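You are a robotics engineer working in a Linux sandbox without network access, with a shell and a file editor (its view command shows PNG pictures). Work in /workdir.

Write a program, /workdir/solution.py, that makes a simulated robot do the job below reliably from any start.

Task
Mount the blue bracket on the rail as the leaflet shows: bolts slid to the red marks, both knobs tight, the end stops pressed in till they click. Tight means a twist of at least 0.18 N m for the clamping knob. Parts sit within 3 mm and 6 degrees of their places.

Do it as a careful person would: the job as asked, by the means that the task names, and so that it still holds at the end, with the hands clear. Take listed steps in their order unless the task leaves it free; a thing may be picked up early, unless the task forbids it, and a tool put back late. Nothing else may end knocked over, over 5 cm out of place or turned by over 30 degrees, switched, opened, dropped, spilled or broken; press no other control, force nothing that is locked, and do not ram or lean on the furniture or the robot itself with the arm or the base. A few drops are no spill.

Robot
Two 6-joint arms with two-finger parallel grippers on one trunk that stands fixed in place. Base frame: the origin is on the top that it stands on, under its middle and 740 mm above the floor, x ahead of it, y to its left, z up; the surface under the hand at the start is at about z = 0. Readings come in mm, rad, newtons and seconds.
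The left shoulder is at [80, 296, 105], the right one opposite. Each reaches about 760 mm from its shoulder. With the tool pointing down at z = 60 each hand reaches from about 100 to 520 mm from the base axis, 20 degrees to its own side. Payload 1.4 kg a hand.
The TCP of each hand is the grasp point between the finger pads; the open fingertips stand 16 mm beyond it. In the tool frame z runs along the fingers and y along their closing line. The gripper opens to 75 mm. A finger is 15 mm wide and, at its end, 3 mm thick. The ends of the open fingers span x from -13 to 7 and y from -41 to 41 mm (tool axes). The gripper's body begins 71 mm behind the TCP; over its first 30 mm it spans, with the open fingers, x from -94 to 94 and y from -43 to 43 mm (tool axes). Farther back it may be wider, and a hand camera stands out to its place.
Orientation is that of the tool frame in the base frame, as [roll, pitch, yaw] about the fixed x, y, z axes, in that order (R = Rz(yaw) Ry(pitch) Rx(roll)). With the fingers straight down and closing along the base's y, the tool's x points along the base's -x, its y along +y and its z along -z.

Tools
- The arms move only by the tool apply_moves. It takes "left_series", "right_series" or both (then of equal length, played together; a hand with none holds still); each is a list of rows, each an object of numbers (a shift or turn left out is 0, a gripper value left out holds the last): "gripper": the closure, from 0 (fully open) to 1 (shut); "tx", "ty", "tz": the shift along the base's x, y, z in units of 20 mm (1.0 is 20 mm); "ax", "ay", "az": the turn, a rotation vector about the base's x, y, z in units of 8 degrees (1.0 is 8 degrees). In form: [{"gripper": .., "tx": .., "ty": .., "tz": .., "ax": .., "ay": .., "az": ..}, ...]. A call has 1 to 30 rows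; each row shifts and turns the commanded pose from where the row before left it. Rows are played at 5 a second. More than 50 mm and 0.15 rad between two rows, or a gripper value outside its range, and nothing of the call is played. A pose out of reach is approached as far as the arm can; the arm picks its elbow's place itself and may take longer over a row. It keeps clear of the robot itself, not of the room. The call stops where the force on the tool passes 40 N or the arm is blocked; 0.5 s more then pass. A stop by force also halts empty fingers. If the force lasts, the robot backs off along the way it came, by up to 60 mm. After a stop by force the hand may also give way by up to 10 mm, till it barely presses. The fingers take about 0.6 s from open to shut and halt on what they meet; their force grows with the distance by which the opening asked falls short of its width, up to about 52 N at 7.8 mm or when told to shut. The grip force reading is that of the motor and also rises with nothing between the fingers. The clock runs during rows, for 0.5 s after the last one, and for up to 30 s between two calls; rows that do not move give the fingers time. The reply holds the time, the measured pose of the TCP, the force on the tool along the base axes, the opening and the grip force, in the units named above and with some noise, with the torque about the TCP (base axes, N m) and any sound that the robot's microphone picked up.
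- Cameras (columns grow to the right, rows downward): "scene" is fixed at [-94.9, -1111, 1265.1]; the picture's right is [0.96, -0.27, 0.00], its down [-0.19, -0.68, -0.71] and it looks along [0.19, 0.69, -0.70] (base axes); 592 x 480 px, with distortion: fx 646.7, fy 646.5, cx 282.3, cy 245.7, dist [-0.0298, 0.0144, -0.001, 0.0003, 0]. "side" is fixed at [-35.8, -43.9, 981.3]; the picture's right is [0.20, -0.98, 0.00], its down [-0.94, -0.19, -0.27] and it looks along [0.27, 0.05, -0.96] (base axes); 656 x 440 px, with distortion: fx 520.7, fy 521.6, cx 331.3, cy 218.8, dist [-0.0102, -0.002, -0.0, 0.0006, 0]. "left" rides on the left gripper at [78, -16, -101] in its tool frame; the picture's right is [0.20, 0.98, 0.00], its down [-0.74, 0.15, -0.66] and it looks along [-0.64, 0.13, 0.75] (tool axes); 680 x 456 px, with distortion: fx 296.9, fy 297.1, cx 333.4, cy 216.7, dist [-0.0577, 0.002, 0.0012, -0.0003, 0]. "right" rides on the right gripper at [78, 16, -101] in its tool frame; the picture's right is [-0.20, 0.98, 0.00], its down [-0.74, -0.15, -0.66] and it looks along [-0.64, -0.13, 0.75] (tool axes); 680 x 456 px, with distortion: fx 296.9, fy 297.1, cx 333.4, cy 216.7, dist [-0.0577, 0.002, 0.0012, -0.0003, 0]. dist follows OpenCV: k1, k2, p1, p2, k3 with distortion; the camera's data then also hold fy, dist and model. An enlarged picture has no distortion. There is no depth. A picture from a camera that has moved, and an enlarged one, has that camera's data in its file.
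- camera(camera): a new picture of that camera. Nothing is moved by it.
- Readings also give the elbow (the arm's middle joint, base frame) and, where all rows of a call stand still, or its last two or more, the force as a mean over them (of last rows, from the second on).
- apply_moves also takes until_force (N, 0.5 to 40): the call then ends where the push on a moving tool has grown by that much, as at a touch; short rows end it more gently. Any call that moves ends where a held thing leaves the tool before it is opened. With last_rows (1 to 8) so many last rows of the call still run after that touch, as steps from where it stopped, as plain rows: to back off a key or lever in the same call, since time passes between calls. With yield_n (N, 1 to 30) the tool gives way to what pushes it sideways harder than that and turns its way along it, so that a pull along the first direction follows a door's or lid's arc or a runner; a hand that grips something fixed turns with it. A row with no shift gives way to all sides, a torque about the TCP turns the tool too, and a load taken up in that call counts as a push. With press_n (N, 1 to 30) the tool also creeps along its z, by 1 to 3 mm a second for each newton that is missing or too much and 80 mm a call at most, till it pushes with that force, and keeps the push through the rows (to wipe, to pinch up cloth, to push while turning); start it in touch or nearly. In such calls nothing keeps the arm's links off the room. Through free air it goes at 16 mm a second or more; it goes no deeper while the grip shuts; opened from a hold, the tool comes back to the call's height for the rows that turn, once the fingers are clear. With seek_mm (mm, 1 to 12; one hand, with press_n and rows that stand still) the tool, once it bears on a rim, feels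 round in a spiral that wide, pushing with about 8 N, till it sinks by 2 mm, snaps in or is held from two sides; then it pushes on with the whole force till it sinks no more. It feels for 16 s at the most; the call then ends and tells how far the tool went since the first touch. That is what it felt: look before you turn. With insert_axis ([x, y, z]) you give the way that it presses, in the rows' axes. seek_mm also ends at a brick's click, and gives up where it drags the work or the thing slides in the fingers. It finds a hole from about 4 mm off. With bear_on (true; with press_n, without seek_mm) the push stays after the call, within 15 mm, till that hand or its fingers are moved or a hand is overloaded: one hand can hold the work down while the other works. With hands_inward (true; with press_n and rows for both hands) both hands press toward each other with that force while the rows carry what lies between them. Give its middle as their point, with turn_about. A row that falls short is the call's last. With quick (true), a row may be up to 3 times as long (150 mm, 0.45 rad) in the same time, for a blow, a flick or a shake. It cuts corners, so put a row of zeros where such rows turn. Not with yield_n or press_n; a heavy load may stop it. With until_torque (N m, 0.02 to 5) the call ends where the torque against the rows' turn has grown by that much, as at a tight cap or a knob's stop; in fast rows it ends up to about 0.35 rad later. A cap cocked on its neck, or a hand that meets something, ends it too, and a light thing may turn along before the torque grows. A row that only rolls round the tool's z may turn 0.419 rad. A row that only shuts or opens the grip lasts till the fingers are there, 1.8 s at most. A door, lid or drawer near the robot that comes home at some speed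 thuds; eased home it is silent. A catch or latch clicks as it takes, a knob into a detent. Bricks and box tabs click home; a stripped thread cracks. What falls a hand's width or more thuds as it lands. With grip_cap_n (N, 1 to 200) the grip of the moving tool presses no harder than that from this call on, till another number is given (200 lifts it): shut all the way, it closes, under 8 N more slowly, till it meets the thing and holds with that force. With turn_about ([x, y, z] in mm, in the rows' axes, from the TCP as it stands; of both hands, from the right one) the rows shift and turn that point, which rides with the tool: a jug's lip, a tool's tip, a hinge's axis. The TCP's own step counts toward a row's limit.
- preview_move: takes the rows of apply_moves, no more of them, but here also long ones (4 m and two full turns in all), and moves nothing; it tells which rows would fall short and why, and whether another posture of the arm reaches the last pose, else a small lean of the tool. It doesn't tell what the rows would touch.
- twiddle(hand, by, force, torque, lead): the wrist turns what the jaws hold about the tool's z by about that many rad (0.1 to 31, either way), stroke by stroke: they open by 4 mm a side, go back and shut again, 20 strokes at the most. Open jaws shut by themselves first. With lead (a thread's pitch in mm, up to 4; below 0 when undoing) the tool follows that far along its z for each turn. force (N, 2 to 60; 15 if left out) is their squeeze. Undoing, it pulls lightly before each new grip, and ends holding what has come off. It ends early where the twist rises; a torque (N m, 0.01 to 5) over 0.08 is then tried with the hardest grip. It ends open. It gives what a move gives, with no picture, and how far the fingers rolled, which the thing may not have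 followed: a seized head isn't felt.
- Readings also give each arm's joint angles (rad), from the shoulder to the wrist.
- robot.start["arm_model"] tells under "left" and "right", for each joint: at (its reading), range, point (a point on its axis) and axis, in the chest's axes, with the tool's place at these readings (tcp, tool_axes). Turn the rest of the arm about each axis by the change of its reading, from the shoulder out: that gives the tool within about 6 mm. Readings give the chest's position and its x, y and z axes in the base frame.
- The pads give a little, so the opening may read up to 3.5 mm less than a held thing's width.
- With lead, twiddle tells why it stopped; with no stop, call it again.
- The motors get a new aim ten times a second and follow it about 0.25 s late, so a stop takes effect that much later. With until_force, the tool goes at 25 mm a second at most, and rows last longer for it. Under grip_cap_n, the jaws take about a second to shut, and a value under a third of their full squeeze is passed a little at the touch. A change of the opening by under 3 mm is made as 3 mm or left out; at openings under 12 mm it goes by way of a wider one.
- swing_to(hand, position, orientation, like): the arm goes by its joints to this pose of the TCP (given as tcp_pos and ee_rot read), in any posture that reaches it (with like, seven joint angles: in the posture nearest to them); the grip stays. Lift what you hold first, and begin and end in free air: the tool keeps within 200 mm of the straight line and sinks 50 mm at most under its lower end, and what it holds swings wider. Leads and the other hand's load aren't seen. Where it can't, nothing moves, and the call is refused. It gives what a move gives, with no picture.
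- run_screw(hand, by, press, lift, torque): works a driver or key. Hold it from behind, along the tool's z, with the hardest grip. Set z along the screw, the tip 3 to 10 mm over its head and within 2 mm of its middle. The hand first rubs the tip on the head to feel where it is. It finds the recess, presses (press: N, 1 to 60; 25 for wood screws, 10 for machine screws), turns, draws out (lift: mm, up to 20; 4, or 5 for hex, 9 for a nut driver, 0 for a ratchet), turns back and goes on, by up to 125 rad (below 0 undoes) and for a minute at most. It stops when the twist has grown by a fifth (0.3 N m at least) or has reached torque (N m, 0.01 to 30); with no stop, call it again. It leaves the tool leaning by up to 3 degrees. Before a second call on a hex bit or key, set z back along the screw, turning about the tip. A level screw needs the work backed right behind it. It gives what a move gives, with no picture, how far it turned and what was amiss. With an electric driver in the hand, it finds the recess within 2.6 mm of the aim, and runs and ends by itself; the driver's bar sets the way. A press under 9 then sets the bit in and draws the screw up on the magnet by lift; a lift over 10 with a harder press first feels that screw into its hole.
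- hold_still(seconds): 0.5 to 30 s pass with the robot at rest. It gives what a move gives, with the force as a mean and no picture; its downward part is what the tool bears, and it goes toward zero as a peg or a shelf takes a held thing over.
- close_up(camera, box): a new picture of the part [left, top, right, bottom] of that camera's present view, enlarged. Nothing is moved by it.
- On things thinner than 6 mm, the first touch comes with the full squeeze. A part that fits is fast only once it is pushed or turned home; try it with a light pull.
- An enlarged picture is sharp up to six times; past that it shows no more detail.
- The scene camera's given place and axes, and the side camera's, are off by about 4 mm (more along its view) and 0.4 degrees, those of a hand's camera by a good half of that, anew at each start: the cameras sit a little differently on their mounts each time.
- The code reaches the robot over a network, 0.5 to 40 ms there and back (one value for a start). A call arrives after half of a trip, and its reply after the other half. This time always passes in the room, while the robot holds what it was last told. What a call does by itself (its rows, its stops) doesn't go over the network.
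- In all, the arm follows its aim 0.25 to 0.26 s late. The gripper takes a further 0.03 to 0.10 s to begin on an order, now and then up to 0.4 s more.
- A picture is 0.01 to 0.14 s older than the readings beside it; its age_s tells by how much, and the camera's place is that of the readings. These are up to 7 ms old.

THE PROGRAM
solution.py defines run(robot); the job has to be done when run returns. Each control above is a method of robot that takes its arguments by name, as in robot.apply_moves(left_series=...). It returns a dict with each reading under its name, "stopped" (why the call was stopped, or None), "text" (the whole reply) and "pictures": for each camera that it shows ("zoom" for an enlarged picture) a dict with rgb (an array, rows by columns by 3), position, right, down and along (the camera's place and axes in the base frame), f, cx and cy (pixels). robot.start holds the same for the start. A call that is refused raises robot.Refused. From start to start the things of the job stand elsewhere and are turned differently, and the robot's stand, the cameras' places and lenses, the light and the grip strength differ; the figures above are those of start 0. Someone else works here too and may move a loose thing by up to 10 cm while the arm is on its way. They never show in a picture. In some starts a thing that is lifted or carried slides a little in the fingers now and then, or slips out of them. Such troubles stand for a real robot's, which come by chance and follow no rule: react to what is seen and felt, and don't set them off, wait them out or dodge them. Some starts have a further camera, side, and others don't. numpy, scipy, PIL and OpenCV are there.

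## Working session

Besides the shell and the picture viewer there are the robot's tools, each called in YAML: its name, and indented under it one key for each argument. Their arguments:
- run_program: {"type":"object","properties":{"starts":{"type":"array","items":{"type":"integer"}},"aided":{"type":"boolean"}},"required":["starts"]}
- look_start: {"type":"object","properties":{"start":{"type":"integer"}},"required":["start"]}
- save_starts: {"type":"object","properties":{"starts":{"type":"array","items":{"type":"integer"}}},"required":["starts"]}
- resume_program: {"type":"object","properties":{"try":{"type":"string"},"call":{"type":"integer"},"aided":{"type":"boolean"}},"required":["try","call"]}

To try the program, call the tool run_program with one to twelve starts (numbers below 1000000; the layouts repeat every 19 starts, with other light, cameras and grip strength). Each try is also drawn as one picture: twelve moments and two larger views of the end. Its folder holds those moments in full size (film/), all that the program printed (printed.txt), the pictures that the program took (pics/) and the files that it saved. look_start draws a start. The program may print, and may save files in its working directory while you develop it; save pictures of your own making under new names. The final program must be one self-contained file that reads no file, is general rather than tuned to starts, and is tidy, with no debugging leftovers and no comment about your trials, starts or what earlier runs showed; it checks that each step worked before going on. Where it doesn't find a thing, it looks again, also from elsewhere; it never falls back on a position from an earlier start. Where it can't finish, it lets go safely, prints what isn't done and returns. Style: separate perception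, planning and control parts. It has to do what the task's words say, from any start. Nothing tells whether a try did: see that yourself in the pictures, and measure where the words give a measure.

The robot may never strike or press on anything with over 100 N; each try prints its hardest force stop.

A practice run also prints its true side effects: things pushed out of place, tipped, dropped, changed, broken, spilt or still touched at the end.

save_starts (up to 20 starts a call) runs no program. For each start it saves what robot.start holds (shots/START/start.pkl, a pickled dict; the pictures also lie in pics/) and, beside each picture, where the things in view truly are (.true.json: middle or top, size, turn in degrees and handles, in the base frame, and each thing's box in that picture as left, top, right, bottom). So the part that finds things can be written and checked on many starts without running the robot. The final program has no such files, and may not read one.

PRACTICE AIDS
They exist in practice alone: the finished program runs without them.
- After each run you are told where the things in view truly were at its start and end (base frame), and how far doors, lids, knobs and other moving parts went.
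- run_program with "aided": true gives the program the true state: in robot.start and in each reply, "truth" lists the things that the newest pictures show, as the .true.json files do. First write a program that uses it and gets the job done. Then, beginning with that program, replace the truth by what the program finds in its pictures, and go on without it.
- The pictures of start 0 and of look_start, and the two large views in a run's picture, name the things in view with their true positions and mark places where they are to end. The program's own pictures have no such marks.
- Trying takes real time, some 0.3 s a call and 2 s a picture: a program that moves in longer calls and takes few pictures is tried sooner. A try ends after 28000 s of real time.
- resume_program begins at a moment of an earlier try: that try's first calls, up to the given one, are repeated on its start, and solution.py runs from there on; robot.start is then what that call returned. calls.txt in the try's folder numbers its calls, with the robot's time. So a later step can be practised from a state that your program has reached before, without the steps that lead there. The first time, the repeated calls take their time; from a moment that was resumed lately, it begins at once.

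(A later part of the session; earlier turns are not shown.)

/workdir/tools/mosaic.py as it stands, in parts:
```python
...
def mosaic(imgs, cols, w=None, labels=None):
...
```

View /workdir/view/m.png

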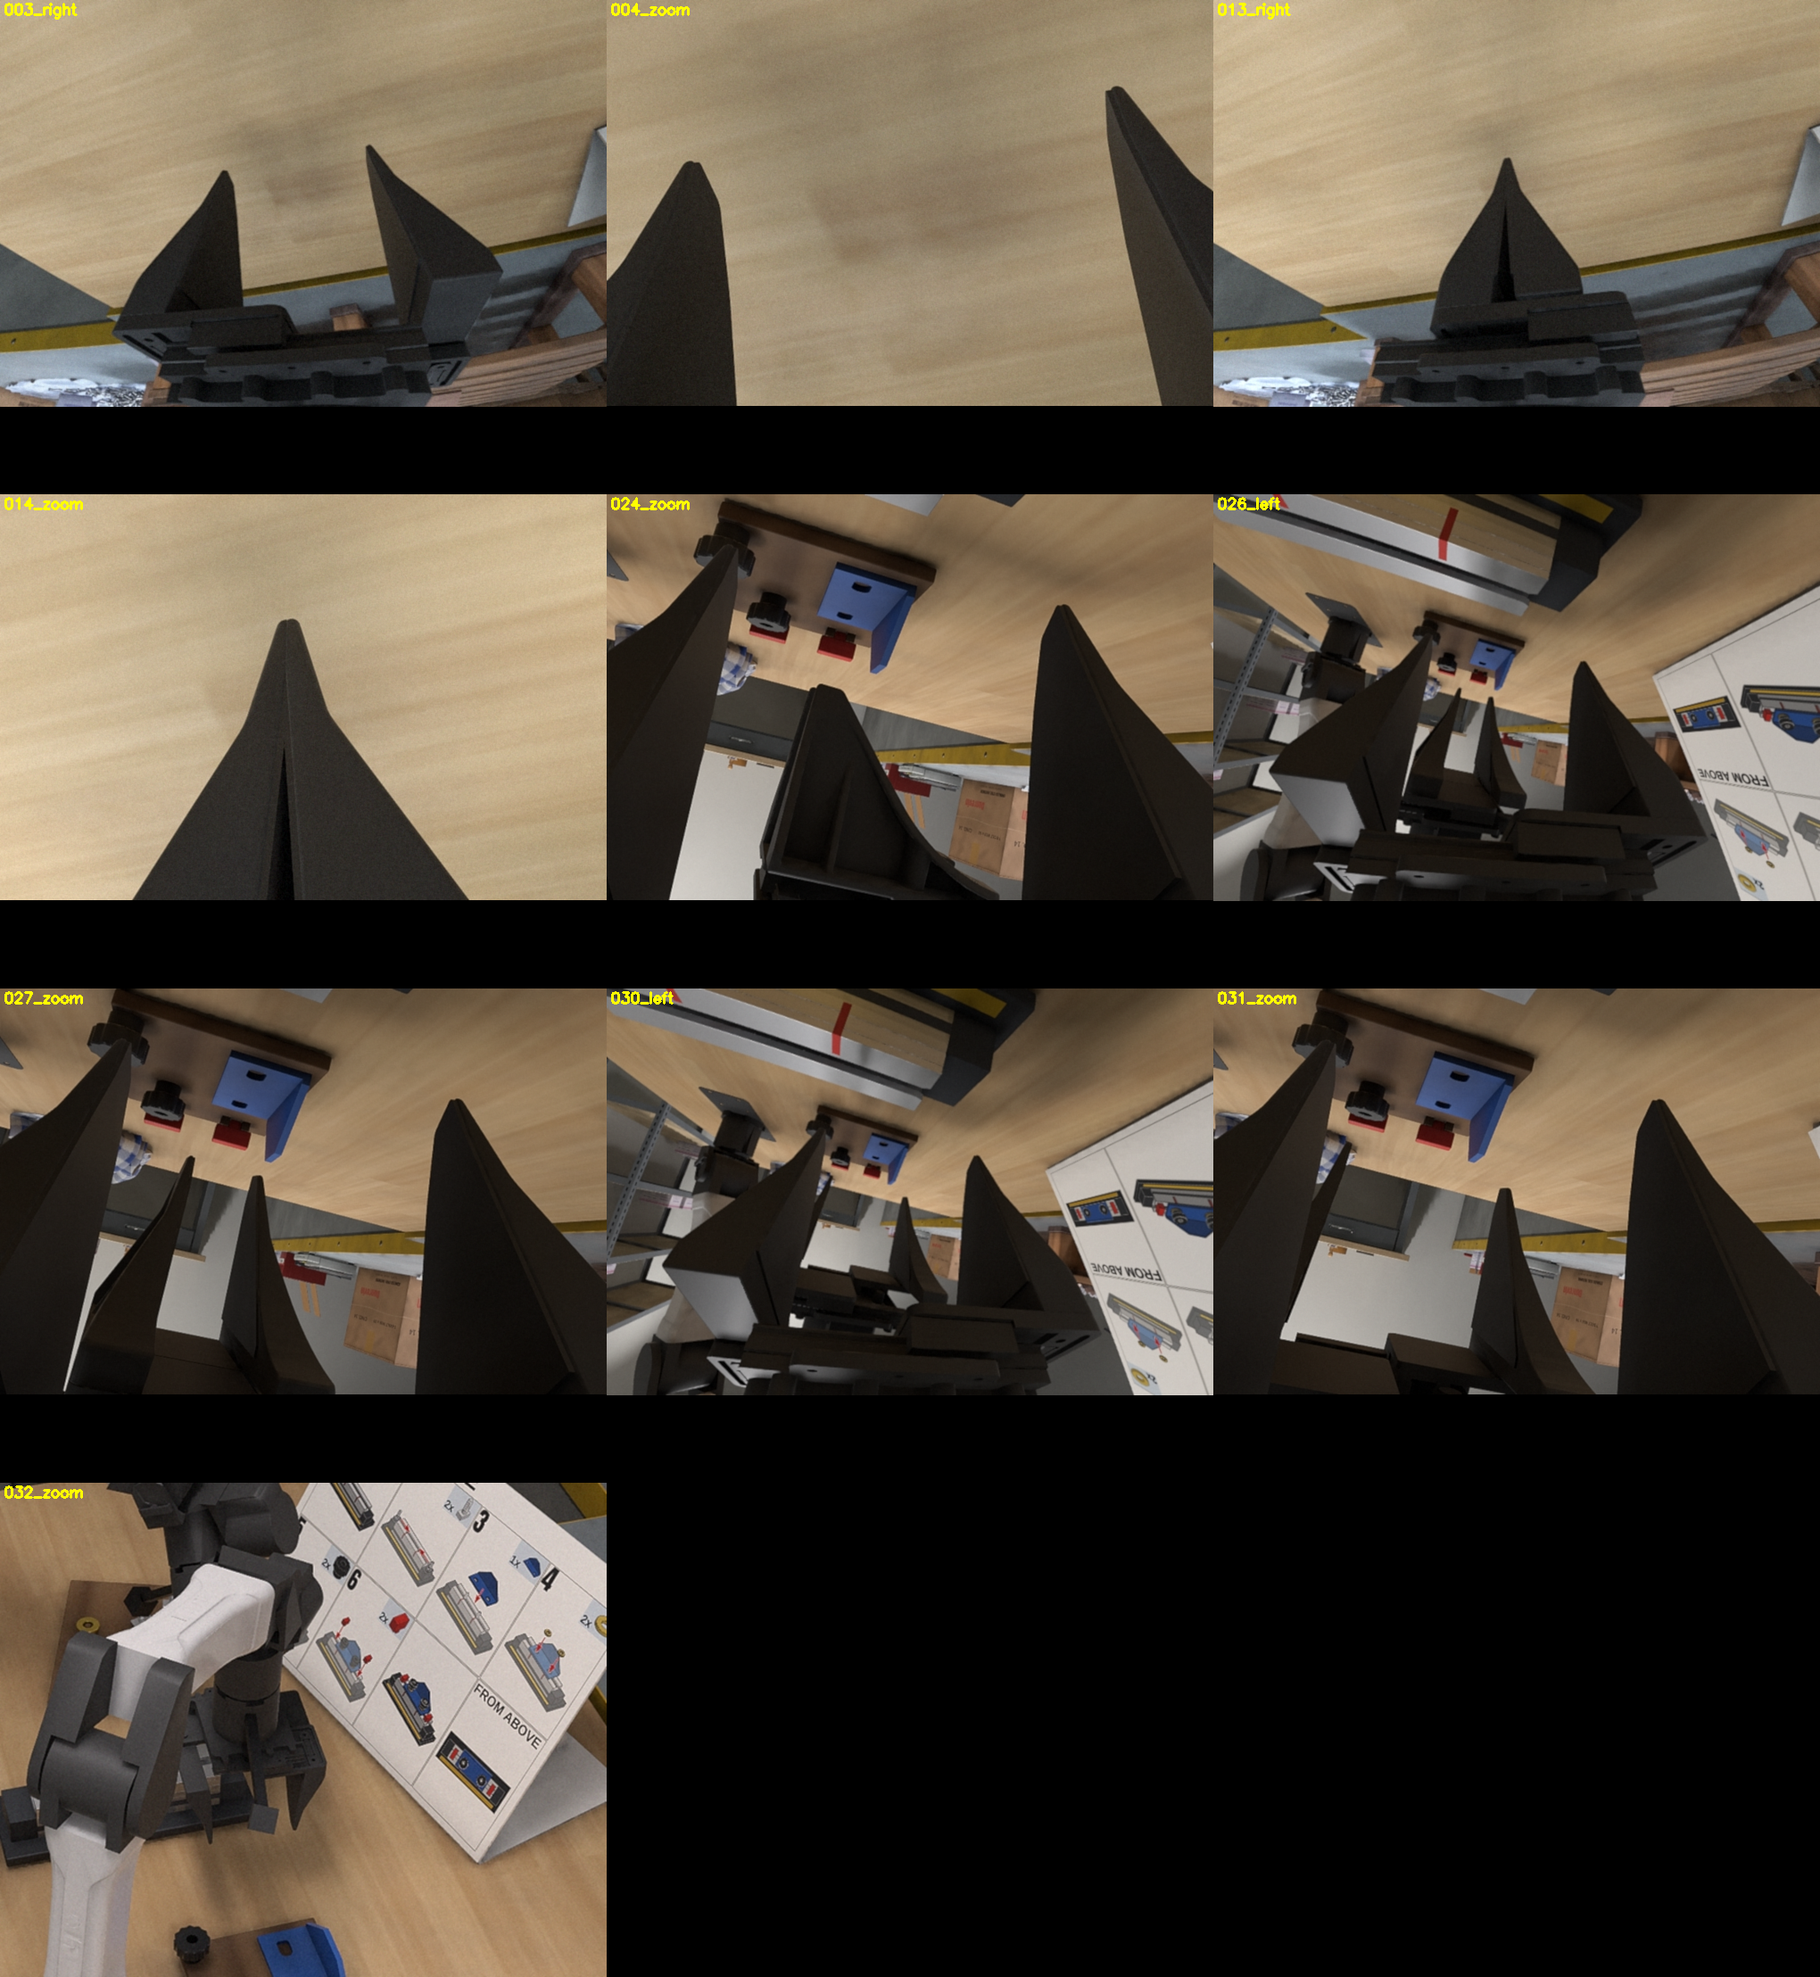

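```bash
cd /workdir; mkdir -p src; cat > src/a_geometry.py <<'EOF'
"""Mount the blue bracket on the slotted rail as the leaflet shows.

Lengths are in mm, angles in rad, poses are 4x4 matrices in the base frame.
The file has five parts: geometry, perception, planning, control and the job.
"""
import itertools
from dataclasses import dataclass, field

import cv2
import numpy as np
from scipy import ndimage
from scipy.optimize import least_squares
from scipy.spatial import ConvexHull

# =============================================================================
# GEOMETRY: poses, solids and the shapes of the things
# =============================================================================

X, Y, Z = np.eye(3)
DEG = np.pi / 180


def rotation(vector):
    return cv2.Rodrigues(np.asarray(vector, float))[0]


def rotation_vector(R):
    axis = np.array([R[2, 1] - R[1, 2], R[0, 2] - R[2, 0], R[1, 0] - R[0, 1]]) / 2
    sine, cosine = np.linalg.norm(axis), (np.trace(R[:3, :3]) - 1) / 2
    if sine < 1e-4:
        return axis if cosine > 0 else cv2.Rodrigues(np.ascontiguousarray(R[:3, :3]))[0].ravel()
    return axis / sine * np.arctan2(sine, cosine)


def pose(R=None, p=None):
    T = np.eye(4)
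    if R is not None:
        T[:3, :3] = R
    if p is not None:
        T[:3, 3] = p
    return T


def shift(x=0.0, y=0.0, z=0.0):
    return pose(p=(x, y, z))


def turn(axis, angle):
    return pose(rotation(np.asarray(axis) * angle))


def inverse(T):
    return pose(T[:3, :3].T, -T[:3, :3].T @ T[:3, 3])


def transform(T, points):
    return np.asarray(points) @ T[:3, :3].T + T[:3, 3]


def unit(v):
    return v / np.maximum(np.linalg.norm(v, axis=-1, keepdims=True), 1e-12)


def nudged(T, twist):
    """T shifted by twist[:3] and turned about its own origin by twist[3:], in outer axes."""
    return pose(rotation(twist[3:]) @ T[:3, :3], T[:3, 3] + twist[:3])


def difference(A, B):
    """The twist that nudges B onto A."""
    return np.r_[A[:3, 3] - B[:3, 3], rotation_vector(A[:3, :3] @ B[:3, :3].T)]


def moved(T, vector):
    return pose(T[:3, :3], T[:3, 3] + vector)


def heading(v):
    return np.arctan2(v[1], v[0])


def wrapped(angle, period=2 * np.pi):
    return (angle + period / 2) % period - period / 2


def angle_between(a, b):
    return np.arccos(np.clip(unit(a) @ unit(b), -1, 1))


def aligning(a, b):
    """The smallest rotation that takes direction a to direction b."""
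    axis = np.cross(a, b)
    if np.linalg.norm(axis) < 1e-9:
        axis = np.cross(a, X if abs(unit(a)[0]) < 0.9 else Y)
    return rotation(unit(axis) * angle_between(a, b))


def box(x, y, z):
    return np.array(list(itertools.product(x, y, z)), float)


def rounded_box(x, y, z, radius):
    """A box whose edges are bevelled, as a stand-in for rounded ones."""
    inner = [np.array(sorted(side)) + (radius, -radius) for side in (x, y, z)]
    return np.vstack([box(*[side if i == k else inner[i] for i, side in enumerate((x, y, z))])
                      for k in range(3)])


def lathe(profile, sides=32, centre=(0.0, 0.0)):
    """Corners of a round solid about z; the profile lists (radius, z)."""
    a = np.arange(sides) * 2 * np.pi / sides
    grow = 2 / (1 + np.cos(np.pi / sides))
    return np.vstack([np.c_[centre[0] + grow * r * np.cos(a), centre[1] + grow * r * np.sin(a),
                            np.full(sides, z)] for r, z in profile])


def prism(outline, heights):
    return np.array([(x, y, z) for z in heights for x, y in outline], float)


class Solid:
    """A convex solid of one colour: its planes and its edges."""

    def __init__(self, corners, colour=None):
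        self.corners, self.colour = np.asarray(corners, float), colour
        hull = ConvexHull(self.corners)
        normals = hull.equations[:, :3]
        face = np.argmax(normals @ normals.T > 1 - 1e-7, axis=1)
        self.planes = hull.equations[np.unique(face)]
        edges = [(*np.delete(hull.simplices[i], k), i, j)
                 for i in range(len(face)) for k, j in enumerate(hull.neighbors[i])
                 if i < j and face[i] != face[j]]
        a, b, i, j = np.array(edges).T
        self.edge_ends = np.c_[a, b]
        self.edge_normals = np.stack([normals[i], normals[j]], 1)


class Shape:
    """A rigid thing: a union of convex solids less some convex holes."""

    def __init__(self, solids, holes=()):
        self.solids, self.holes = list(solids), list(holes)
        both = self.solids + self.holes
        starts = np.cumsum([0] + [len(s.corners) for s in both])
        self.corners = np.vstack([s.corners for s in both])
        self.outer = self.corners[:starts[len(self.solids)]]
        self.edge_ends = np.vstack([s.edge_ends + k for s, k in zip(both, starts)])
        self.edge_normals = np.vstack([s.edge_normals for s in both])
        self.edge_of_hole = np.concatenate([np.full(len(s.edge_ends), s in self.holes) for s in both])
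        self.centre = (self.outer.min(0) + self.outer.max(0)) / 2
        self.radius = np.linalg.norm(self.outer - self.centre, axis=1).max()

    def cast(self, origin, rays):
        """For unit rays from one point: distance, surface normal and colour of the first hit."""
        n = len(rays)
        depth, normal, colour = np.full(n, np.inf), np.zeros((n, 3)), np.zeros(n, int)
        to_centre = self.centre - origin
        near = np.flatnonzero(to_centre @ to_centre - (rays @ to_centre) ** 2 < self.radius ** 2)
        if not len(near):
            return depth, normal, colour
        rays, rows = rays[near], np.arange(len(near))

        def span(solid):
            slope = rays @ solid.planes[:, :3].T
            slope[slope == 0] = 1e-12
            t = -(solid.planes[:, :3] @ origin + solid.planes[:, 3]) / slope
            t_in, t_out = np.where(slope < 0, t, -np.inf), np.where(slope > 0, t, np.inf)
            i, o = t_in.argmax(1), t_out.argmin(1)
            return t_in[rows, i], t_out[rows, o], solid.planes[i, :3], solid.planes[o, :3]

        holes = [span(hole) for hole in self.holes]
        for solid in self.solids:
            t_in, t_out, n_in, _ = span(solid)
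            for h_in, h_out, _, h_normal in holes:
                inside = (h_in <= t_in) & (t_in < h_out)
                t_in = np.where(inside, h_out, t_in)
                n_in = np.where(inside[:, None], -h_normal, n_in)
            hit = (t_in < t_out) & (t_in > 0) & (t_in < depth[near])
            where = near[hit]
            depth[where], normal[where], colour[where] = t_in[hit], n_in[hit], solid.colour
        return depth, normal, colour

    def distance(self, points):
        """A lower bound of the points' distances from the shape; negative inside."""
        return np.min([(points @ s.planes[:, :3].T + s.planes[:, 3]).max(1) for s in self.solids], 0)


UNKNOWN, DARK, METAL, BLUE, RED, GOLD, BROWN = range(7)
EOF
cat > dev/models0.py <<'EOF'
from a_geometry import *
RAIL=dict(bl=125,bw=42.5,bh=14,br=1.0,rl=90,rw=22,top=54,lip=49.5,slot=6.5,cham=4,chamy=3.5,cav=13,floor=41,kl=116,kw=22,kh=41,mark=38,mw=2,mz=38,yl=110,y0=32,y1=41.5)
def rail_pts(d):
    g=type('D',(),d); S=[]
    S.append((rounded_box((-g.bl,g.bl),(-g.bw,g.bw),(0,g.bh),g.br),DARK))
    S.append((box((-g.rl,g.rl),(-g.rw,g.rw),(g.bh-1,g.floor)),METAL))
    for s in (-1,1):
        S.append((box((s*g.rl,s*g.kl),(-g.kw,g.kw),(g.bh-1,g.kh)),DARK))
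        S.append((box((-g.rl,g.rl),(s*g.cav,s*g.rw),(g.floor-1,g.lip+1)),METAL))
        out=[(e*x,s*y) for e in (-1,1) for x,y in ((g.rl,g.rw),(g.rl,g.slot+g.chamy),(g.rl-g.cham,g.slot))]
        S.append((prism(out,(g.lip,g.top)),METAL))
        S.append((box((s*g.mark-g.mw,s*g.mark+g.mw),(-g.rw-0.05,-g.slot-2),(g.top-1,g.top+0.05)),RED))
    S.append((box((-g.yl,g.yl),(-g.y1,-g.y0),(g.bh-1,g.bh+0.05)),GOLD))
    return S,[]
def build(fn,d):
    S,H=fn(d); return Shape([Solid(c,k) for c,k in S],[Solid(c) for c in H])
def raw(fn,d):
    S,H=fn(d); return np.vstack([c for c,k in S]+list(H))
EOF
cat > dev/vis0.py <<'EOF'
import sys,json,glob,pickle
sys.path.insert(0,'/workdir/src')
from a_geometry import *
np.set_printoptions(precision=2,suppress=True,linewidth=170)
class View:
    def __init__(s,pic):
        s.f=float(pic['f']); s.c=np.array([pic['cx'],pic['cy']],float)
        R=np.array([pic['right'],pic['down'],pic['along']],float).T; u,_,v=np.linalg.svd(R)
        s.pose=pose(u@v,pic['position']); rgb=pic['rgb']; s.h,s.w=rgb.shape[:2]
        if 'dist' in pic:
            K=np.array([[s.f,0,s.c[0]],[0,pic['fy'],s.c[1]],[0,0,1]]); K2=K.copy(); K2[1,1]=s.f
            rgb=cv2.undistort(rgb,K,np.array(pic['dist'],float),None,K2)
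        s.rgb=rgb; s.img=cv2.GaussianBlur(rgb.astype(np.float32),(0,0),0.7)
    def project(s,P):
        q=transform(inverse(s.pose),P); return q[...,:2]/np.maximum(q[...,2:],1)*s.f+s.c
    def rays(s,uv): return unit(np.c_[(uv-s.c)/s.f,np.ones(len(uv))])@s.pose[:3,:3].T
def load(png):
    c=json.load(open(png[:-4]+'.json')); c['rgb']=cv2.imread(png)[...,::-1].copy(); return View(c)
def cast(scene,o,rays):
    D=np.full(len(rays),np.inf); N=np.zeros((len(rays),3)); C=np.zeros(len(rays),int); O=np.full(len(rays),-1)
    for k,(sh,T) in enumerate(scene):
        d,n,c=sh.cast(transform(inverse(T),o),rays@T[:3,:3]); m=d<D
        D[m]=d[m]; N[m]=n[m]@T[:3,:3].T; C[m]=c[m]; O[m]=k
    return D,N,C,O
def samples(sh,T,v,others=(),step=5):
    eye=transform(inverse(T),v.pose[:3,3]); A,B=sh.corners[sh.edge_ends.T]
    facing=np.einsum('ekj,ej->ek',sh.edge_normals,eye-A)>0
    sharp=np.einsum('ej,ej->e',sh.edge_normals[:,0],sh.edge_normals[:,1])<np.cos(50*DEG)
    use=np.flatnonzero((facing[:,0]!=facing[:,1])&~sh.edge_of_hole|sharp&(facing.any(1)|sh.edge_of_hole))
    a,b=v.project(transform(T,A[use])),v.project(transform(T,B[use]))
    cum=np.r_[0,np.cumsum(np.minimum(np.linalg.norm(b-a,axis=1),1500))]
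    s=np.arange(step/2,cum[-1],step); k=np.searchsorted(cum,s)-1; t=(s-cum[k])/(cum[k+1]-cum[k]); e=use[k]
    P=A[e]+t[:,None]*(B[e]-A[e]); W=transform(T,P); uv=v.project(W); tan=unit(b-a)[k]; n=np.c_[-tan[:,1],tan[:,0]]
    ok=(uv>3).all(1)&(uv<(v.w-4,v.h-4)).all(1)&((W-v.pose[:3,3])@v.pose[:3,2]>10)
    e,t,P,W,uv,n=[x[ok] for x in (e,t,P,W,uv,n)]
    o=v.pose[:3,3]; dist=np.linalg.norm(W-o,axis=1); m=len(e); off=0.4
    D,N,C,O=[x.reshape(2,m,*x.shape[1:]) for x in cast([(sh,T),*others],o,v.rays(np.r_[uv-off*n,uv+off*n]))]
    tol=0.3+6*off*dist/v.f
    own=(O==0)&(abs(D-dist)<tol)
    with np.errstate(invalid='ignore'):
        real=(C[0]!=C[1])|(np.einsum('ij,ij->i',N[0],N[1])<np.cos(50*DEG))|(abs(D[0]-D[1])>2*tol+1)
    ok=(own.any(0)|((O==0).any(0)&(O!=0).any(0)))&(D.min(0)>dist-tol)&real
    return dict(e=e[ok],t=t[ok],P=P[ok],uv=uv[ok],n=n[ok],C=C[:,ok].T,O=O[:,ok].T)
def draw(v,items,scale=1,img=None,others=()):
    im=cv2.resize(v.rgb[...,::-1],None,fx=scale,fy=scale,interpolation=cv2.INTER_CUBIC) if img is None else img
    for i,(sh,T) in enumerate(items):
        S=samples(sh,T,v,[x for j,x in enumerate(items) if j!=i]+list(others),step=3/scale)
        for p in (S['uv']+0.5)*scale-0.5:
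            x,y=int(round(p[0])),int(round(p[1])); im[y,x]=(0,255,0)
    return im
def match(v,S,reach):
    k=np.arange(-reach-2,reach+3,dtype=np.float32); n=S['n']; tan=np.c_[n[:,1],-n[:,0]]
    prof=0
    for a in (-1.5,0,1.5):
        g=(S['uv'][:,None]+k[None,:,None]*n[:,None]+a*tan[:,None]).astype(np.float32)
        prof=prof+cv2.remap(v.img,g[...,0],g[...,1],cv2.INTER_LINEAR,borderMode=cv2.BORDER_REPLICATE)/3
    g=np.linalg.norm(prof[:,2:]-prof[:,:-2],axis=2)/2; lvl=np.linalg.norm(prof[:,1:-1],axis=2)[:,1:-1]
    l,c,r=g[:,:-2],g[:,1:-1],g[:,2:]
    peak=(c>=l)&(c>r); pos=k[2:-2]+0.5*(l-r)/np.minimum(l-2*c+r,-1e-6)
    rel=c/(lvl+60); w=peak*rel**2/(rel**2+0.05**2)
    return np.where(peak,pos,0),w
def assign(pos,w,at,sigma):
    K=w*np.exp(-0.5*((pos-at[:,None])/sigma)**2); tot=K.sum(1)
    return (K*pos).sum(1)/np.maximum(tot,1e-9), tot/(tot+0.15)*K.max(1)**0.5
def jac(v,W,n):
    q=transform(inverse(v.pose),W); g=np.c_[n,-(n*q[:,:2]).sum(1)/q[:,2]]*v.f/q[:,2:]
    return g@v.pose[:3,:3].T
def fit(sh,T,v,others=(),reaches=(24,12,6,3),prior=(20,0.2)):
    T0=T
    for reach in reaches:
        S=samples(sh,T,v,others); pos,w=match(v,S,reach)
        for sigma in np.array([.5,.5,.35,.35,.25,.25])*reach:
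            W=transform(T,S['P']); at=((v.project(W)-S['uv'])*S['n']).sum(1); tgt,wt=assign(pos,w,at,sigma)
            g=jac(v,W,S['n']); Jm=np.c_[g,np.cross(W-T[:3,3],g)]; wt=wt/sigma**2/10
            Pm=np.diag([1/prior[0]**2]*3+[1/prior[1]**2]*3)
            T=nudged(T,np.linalg.solve(Jm.T@(Jm*wt[:,None])+Pm,Jm.T@(wt*(tgt-at))+Pm@difference(T0,T)))
    return T,(wt*sigma**2*10).mean()
EOF
cat > dev/t1.py <<'EOF'
from vis0 import *
from models0 import *
sys.path.insert(0,'/workdir/tools'); from mosaic import mosaic
import time
rail=build(rail_pts,RAIL); T0=shift(198,47,0)@turn(Z,179*DEG)
fs=['runs/002_start0/pics/002_zoom.png']+['runs/006_start0/pics/%s.png'%n for n in ('011_left','013_left','018_left','034_right')]+[f for f in sorted(glob.glob('runs/007_start0/pics/0*t.png'))[2:]]
ims=[];res={}
for f in fs:
    v=load(f); t=time.time(); best=None
    for dx,dy in itertools.product((-10,0,10),(-10,0,10)):
        T,sc=fit(rail,moved(T0,[dx,dy,0]),v)
        if best is None or sc>best[1]: best=(T,sc)
    T,sc=best; res[f]=T
    d=difference(T,T0); print(f[-24:],d[:3],d[3:]/DEG,round(sc,2),round(time.time()-t,2)); ims.append(draw(v,[(rail,T)]))
pickle.dump(res,open('dev/railposes.pkl','wb'))
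cv2.imwrite('view/m.png',mosaic(ims[:9],3))
EOF
python3 dev/t1.py
```

```text
start0/pics/002_zoom.png [-3.58  3.31  3.49] [-3.22  0.57 -0.02] 0.6 0.34
start0/pics/011_left.png [ 4.9  -7.9  -1.15] [-1.88 -4.04  1.4 ] 0.44 0.27
start0/pics/013_left.png [-2.52 -7.67  6.63] [-4.61 -1.9   1.6 ] 0.37 0.34
start0/pics/018_left.png [-1.26 -6.38  9.74] [-0.52 -1.65  1.96] 0.53 0.24
tart0/pics/034_right.png [ 12.17 -18.9   -1.11] [-2.67  0.35  2.66] 0.45 0.3
start0/pics/005_left.png [  3.91 -12.82  10.01] [-5.24 -2.8   1.23] 0.39 0.23
start0/pics/008_left.png [-0.87 -6.39  7.26] [-3.98 -0.97  1.74] 0.39 0.28
start0/pics/010_left.png [-2.96 -6.9   0.54] [-3.48  1.24  0.25] 0.35 0.27
start0/pics/013_left.png [ 7.32 -7.91  2.85] [-1.76 -4.3   5.25] 0.22 0.32
start0/pics/017_left.png [ 4.54 -6.01 -0.11] [-2.25 -1.92  2.45] 0.36 0.31
start0/pics/019_left.png [ 2.09 -3.1   4.98] [-3.49 -1.55  1.64] 0.38 0.31
start0/pics/022_left.png [ 2.25 -3.56  2.81] [-3.69  0.13  1.94] 0.39 0.28
tart0/pics/029_right.png [ 12.53 -17.68  -3.35] [-2.31  0.09  2.78] 0.47 0.28
tart0/pics/032_right.png [ 12.5  -14.4   -5.24] [-4.37  0.28  2.69] 0.31 0.26
tart0/pics/036_right.png [ 14.09 -20.44  -3.76] [-3.49  0.09  2.55] 0.48 0.27
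tart0/pics/039_right.png [ -1.13 -22.7  -17.94] [-21.11  -4.55   1.62] 0.37 0.28
tart0/pics/041_right.png [ 12.43 -17.59  -1.25] [-2.75  0.45  2.68] 0.47 0.29
```

View /workdir/view/m.png

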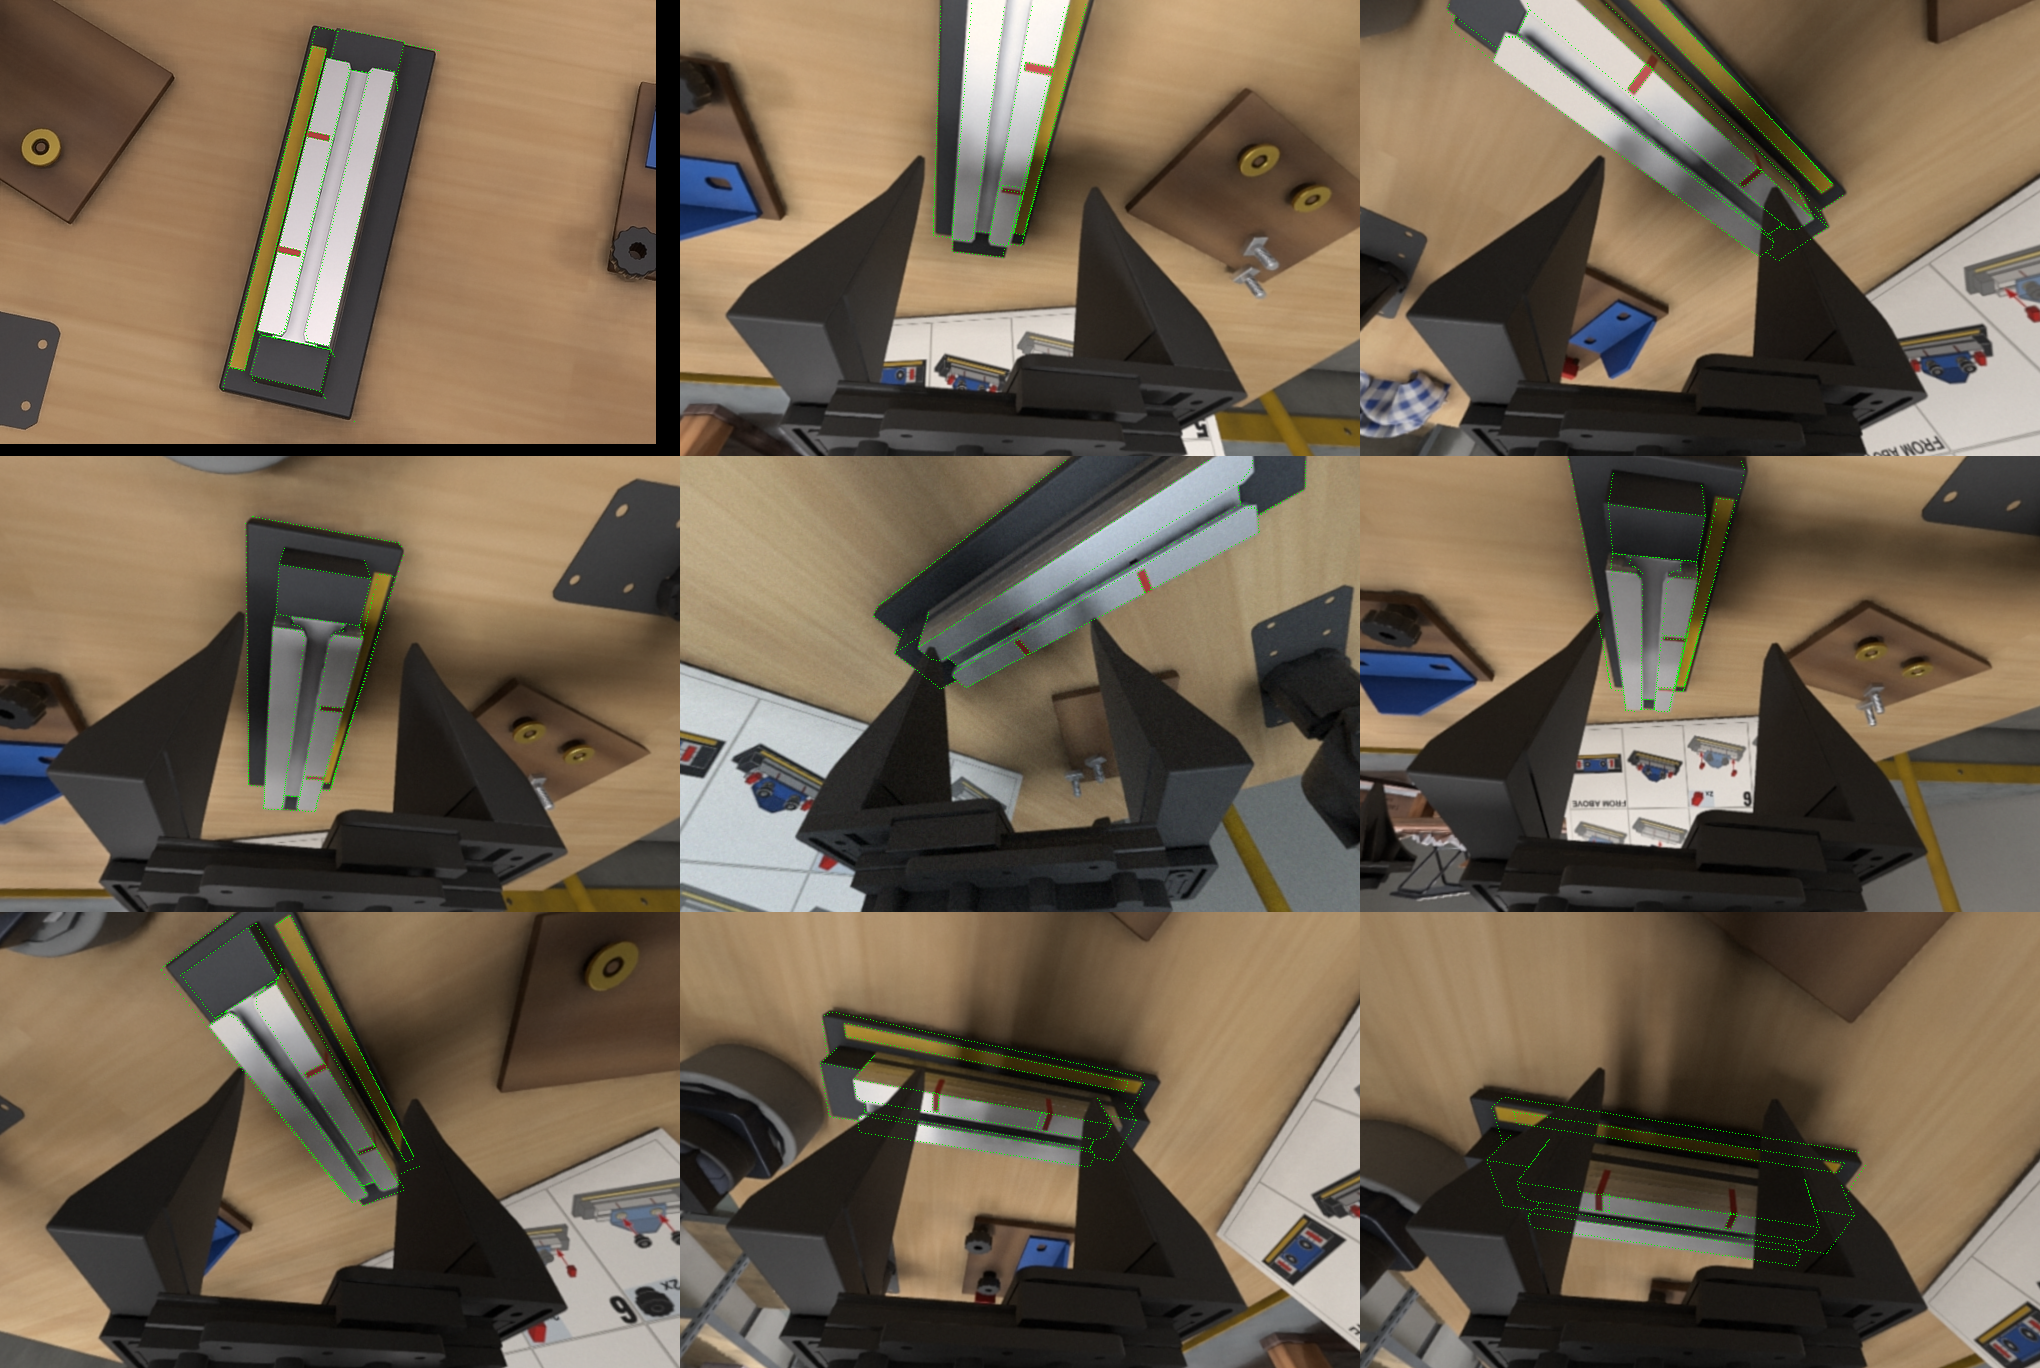

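```bash
cd /workdir; cat >> dev/vis0.py <<'EOF'
from models0 import build,raw
def bundle(fn,d,free,views,poses,reaches=(8,6,4,3,3,2),others=None,prior=(5,0.05),dprior=2.0,groups=None,verbose=True):
    """views[i] sees the shape at poses[groups[i]]"""
    d=dict(d); nf=len(free); groups=groups or list(range(len(views))); poses=list(poses); d0=dict(d)
    for reach in reaches:
        sh=build(fn,d); dC=np.stack([(raw(fn,{**d,k:d[k]+0.01})-raw(fn,d))/0.01 for k in free],-1) if nf else np.zeros((len(sh.corners),3,0))
        data=[]
        for i,v in enumerate(views):
            S=samples(sh,poses[groups[i]],v,others[i] if others else (),step=3); ends=sh.edge_ends[S['e']]
            dP=dC[ends[:,0]]*(1-S['t'])[:,None,None]+dC[ends[:,1]]*S['t'][:,None,None]
            data.append((S,dP,*match(v,S,reach)))
        x=np.zeros(nf); sc=[]
        for sigma in np.array([.5,.5,.4,.4,.3,.3])*reach:
            n=nf+6*len(poses); H=np.zeros((n,n)); b=np.zeros(n); sc=[]
            for i,v in enumerate(views):
                S,dP,pos,w=data[i]; T=poses[groups[i]]; W=transform(T,S['P']+dP@x); at=((v.project(W)-S['uv'])*S['n']).sum(1)
                tgt,wt=assign(pos,w,at,sigma); sc.append(wt.mean()); g=jac(v,W,S['n']); wt=wt/sigma**2/10
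                Jm=np.c_[np.einsum('ij,ijk->ik',g@T[:3,:3],dP),g,np.cross(W-T[:3,3],g)]; idx=np.r_[:nf,nf+6*groups[i]+np.arange(6)]
                H[np.ix_(idx,idx)]+=Jm.T@(Jm*wt[:,None]); b[idx]+=Jm.T@(wt*(tgt-at))
            H+=np.diag([1/dprior**2]*nf+([1/prior[0]**2]*3+[1/prior[1]**2]*3)*len(poses))
            s=np.linalg.solve(H,b); x+=s[:nf]
            poses=[nudged(T,s[nf+6*k:nf+6*k+6]) for k,T in enumerate(poses)]
        for k,dx in zip(free,x): d[k]+=dx
    sd=np.sqrt(np.diag(np.linalg.inv(H)))[:nf]
    if verbose: print(' '.join('%s=%.2f(%.2f)'%(k,d[k],e) for k,e in zip(free,sd))); print(np.round(sc,2))
    return d,poses
EOF
cat > dev/t2.py <<'EOF'
from vis0 import *
from models0 import *
sys.path.insert(0,'/workdir/tools'); from mosaic import mosaic
res=pickle.load(open('dev/railposes.pkl','rb')); T0=shift(198,47,0)@turn(Z,179*DEG)
P6='runs/006_start0/pics/%s.png';P7='runs/007_start0/pics/%s.png'
res[P7%'039_right']=res[P7%'036_right']; res[P7%'013_left']=res[P7%'010_left']; res['runs/002_start0/pics/002_zoom.png']=moved(T0,[-2.7,6.5,0])
for z,m in ((P6%'014_zoom',P6%'013_left'),(P6%'015_zoom',P6%'013_left'),(P6%'019_zoom',P6%'018_left'),(P6%'035_zoom',P6%'034_right'),(P6%'036_zoom',P6%'034_right'),(P7%'006_zoom',P7%'005_left'),(P7%'023_zoom',P7%'022_left'),(P7%'033_zoom',P7%'032_right')): res[z]=m
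fs=list(res); main=[f for f in fs if not isinstance(res[f],str)]; groups=[main.index(res[f] if isinstance(res[f],str) else f) for f in fs]
views=[load(f) for f in fs]; poses=[res[f] for f in main]; d=dict(RAIL,bh=12,y0=28,y1=38,kh=40,floor=40)
free=[k for k in d if k not in('bl','top','br','mz')]
for it in range(2):
    d,poses=bundle(rail_pts,d,free,views,poses,groups=groups,reaches=(12,10,8,6,4,3,2))
for f,T in zip(main,poses): x=difference(T,T0); print(f[-24:],x[:3],x[3:]/DEG)
rail=build(rail_pts,d)
cv2.imwrite('view/m.png',mosaic([draw(views[i],[(rail,poses[groups[i]])]) for i in (17,19,21,22,23,24)],3))
pickle.dump((d,fs,groups,poses),open('dev/railfit.pkl','wb'))
EOF
python3 dev/t2.py
```

```text
bw=42.16(0.03) bh=14.15(0.08) rl=90.32(0.04) rw=22.46(0.02) lip=53.11(0.04) slot=5.59(0.02) cham=3.92(0.21) chamy=2.06(0.12) cav=14.34(0.08) floor=41.24(0.14) kl=116.13(0.05) kw=22.36(0.03) kh=41.47(0.05) mark=38.19(0.07) mw=1.95(0.06) yl=110.29(0.07) y0=28.90(0.04) y1=39.16(0.03)
[0.7  0.72 0.59 0.63 0.48 0.66 0.61 0.54 0.32 0.58 0.51 0.59 0.51 0.27 0.56 0.73 0.51 0.57 0.55 0.68 0.56 0.51 0.69 0.56 0.45]
bw=42.17(0.03) bh=14.16(0.09) rl=90.32(0.04) rw=22.46(0.02) lip=53.11(0.04) slot=5.59(0.02) cham=3.86(0.22) chamy=2.05(0.11) cav=14.34(0.08) floor=41.38(0.08) kl=116.13(0.05) kw=22.36(0.03) kh=41.46(0.05) mark=38.18(0.07) mw=1.95(0.06) yl=110.29(0.08) y0=28.87(0.04) y1=39.14(0.03)
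[0.71 0.72 0.58 0.63 0.48 0.66 0.61 0.54 0.31 0.58 0.27 0.59 0.5  0.27 0.55 0.73 0.51 0.58 0.56 0.67 0.55 0.53 0.69 0.57 0.45]
start0/pics/002_zoom.png [-2.17  7.41 -1.59] [ 0.53  0.15 -0.03]
start0/pics/011_left.png [ 0.05 -6.35  6.5 ] [-0.15 -1.24  1.79]
start0/pics/013_left.png [-2.82 -4.04  6.1 ] [-0.46 -1.31  1.65]
start0/pics/018_left.png [-1.67 -6.47  9.86] [-0.96 -1.3   1.84]
tart0/pics/034_right.png [ 12.13 -19.05  -1.83] [-3.86  0.37  2.66]
start0/pics/005_left.png [  0.26 -10.13  11.74] [-2.34 -1.72  1.97]
start0/pics/008_left.png [-1.05 -2.94  7.81] [-0.59 -0.83  1.83]
start0/pics/010_left.png [1.3  0.86 7.17] [-0.43 -1.21  1.91]
start0/pics/013_left.png [1.56 0.27 7.75] [-0.41 -1.64  2.28]
start0/pics/017_left.png [2.32 0.64 4.73] [ 0.08 -1.24  1.95]
start0/pics/019_left.png [ 0.79  0.22 19.01] [-9.48  0.31  1.  ]
start0/pics/022_left.png [ 5.75 -0.1   6.35] [-0.17 -1.38  1.83]
tart0/pics/029_right.png [ 12.67 -18.    -4.08] [-3.4   0.14  2.86]
tart0/pics/032_right.png [ 12.78 -13.92  -5.55] [-4.11  0.61  2.76]
tart0/pics/036_right.png [ 14.11 -20.42  -4.14] [-3.8   0.37  2.71]
tart0/pics/039_right.png [ 16.81 -22.13  -2.28] [-4.01 -0.14  2.56]
tart0/pics/041_right.png [ 12.32 -17.97  -1.61] [-3.66  0.14  2.55]
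```

View /workdir/view/m.png

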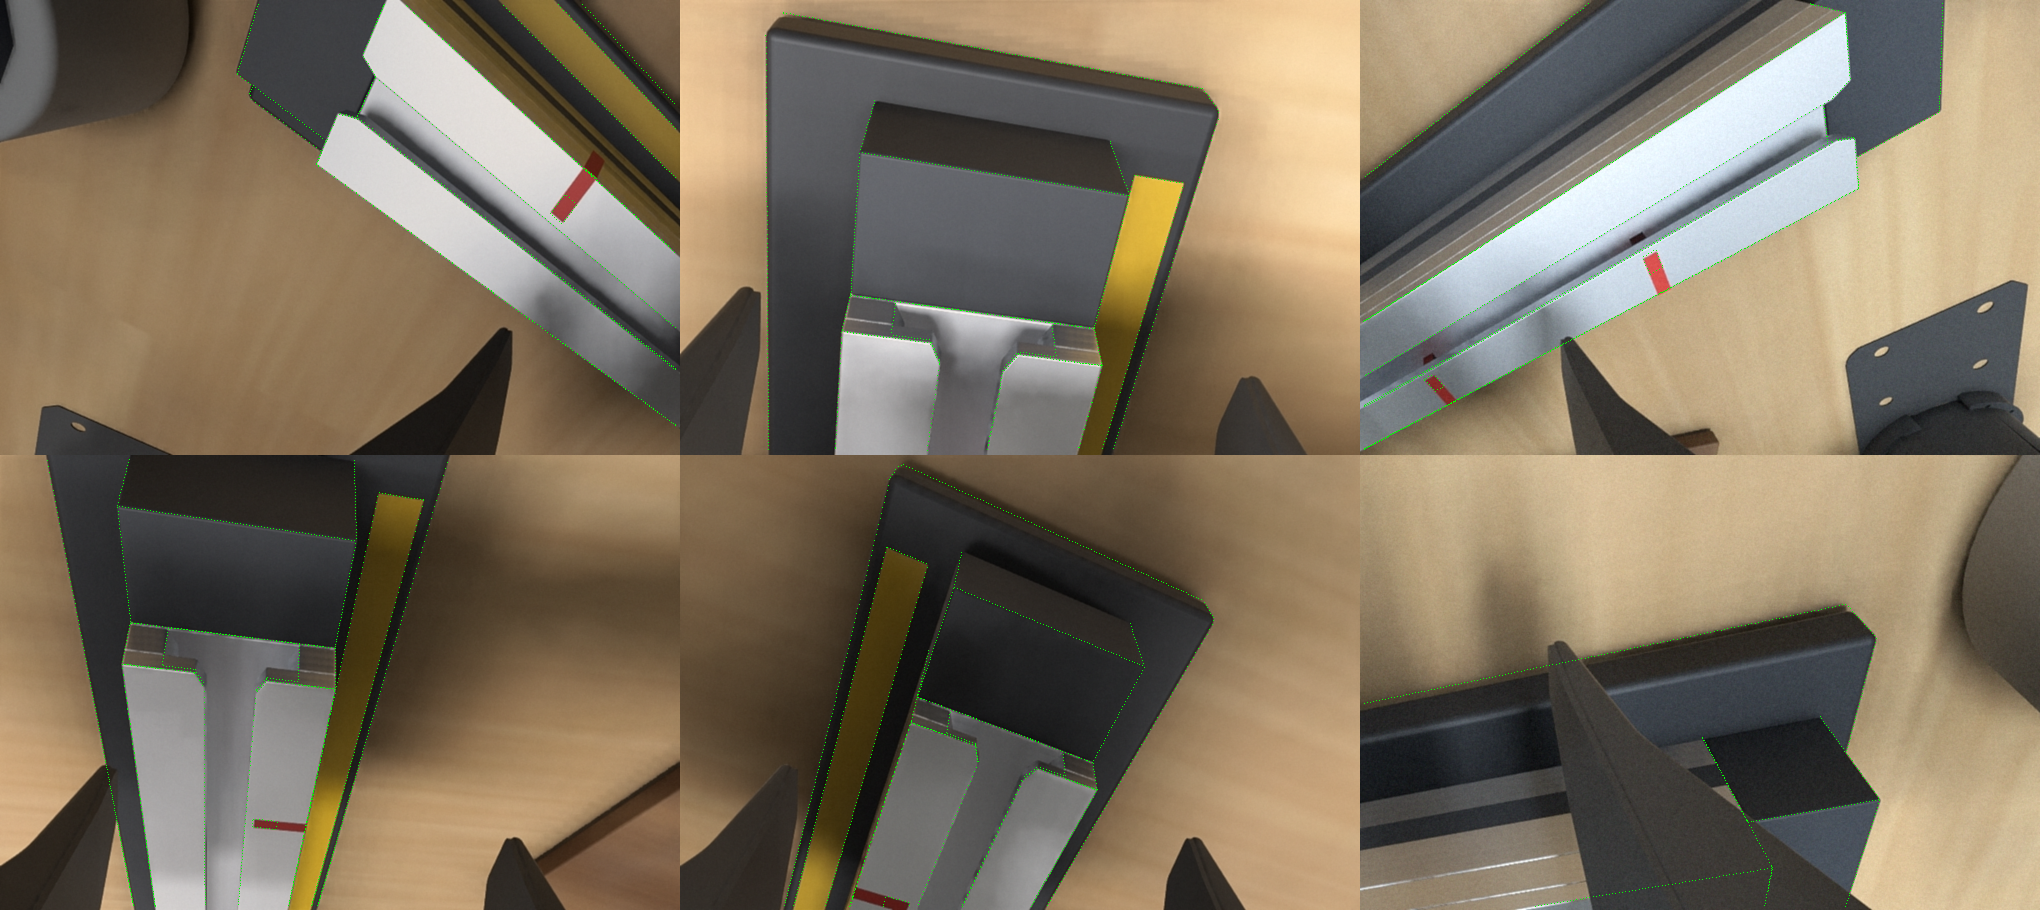

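```bash
cd /workdir; python3 - <<'EOF'
import cv2,sys
sys.path.insert(0,'tools'); from mosaic import mosaic
def crop(f,x,y,w,h,s): 
    im=cv2.imread(f)[y:y+h,x:x+w]; return cv2.resize(im,None,fx=s,fy=s,interpolation=cv2.INTER_CUBIC)
cv2.imwrite('view/m.png',mosaic([crop('runs/007_start0/pics/006_zoom.png',110,140,240,130,4),crop('runs/006_start0/pics/019_zoom.png',150,270,290,150,3.3),crop('runs/006_start0/pics/036_zoom.png',380,0,240,200,3),crop('runs/006_start0/pics/004_zoom.png',270,40,240,240,2.5)],2))
EOF
```

```text
(no output)
```

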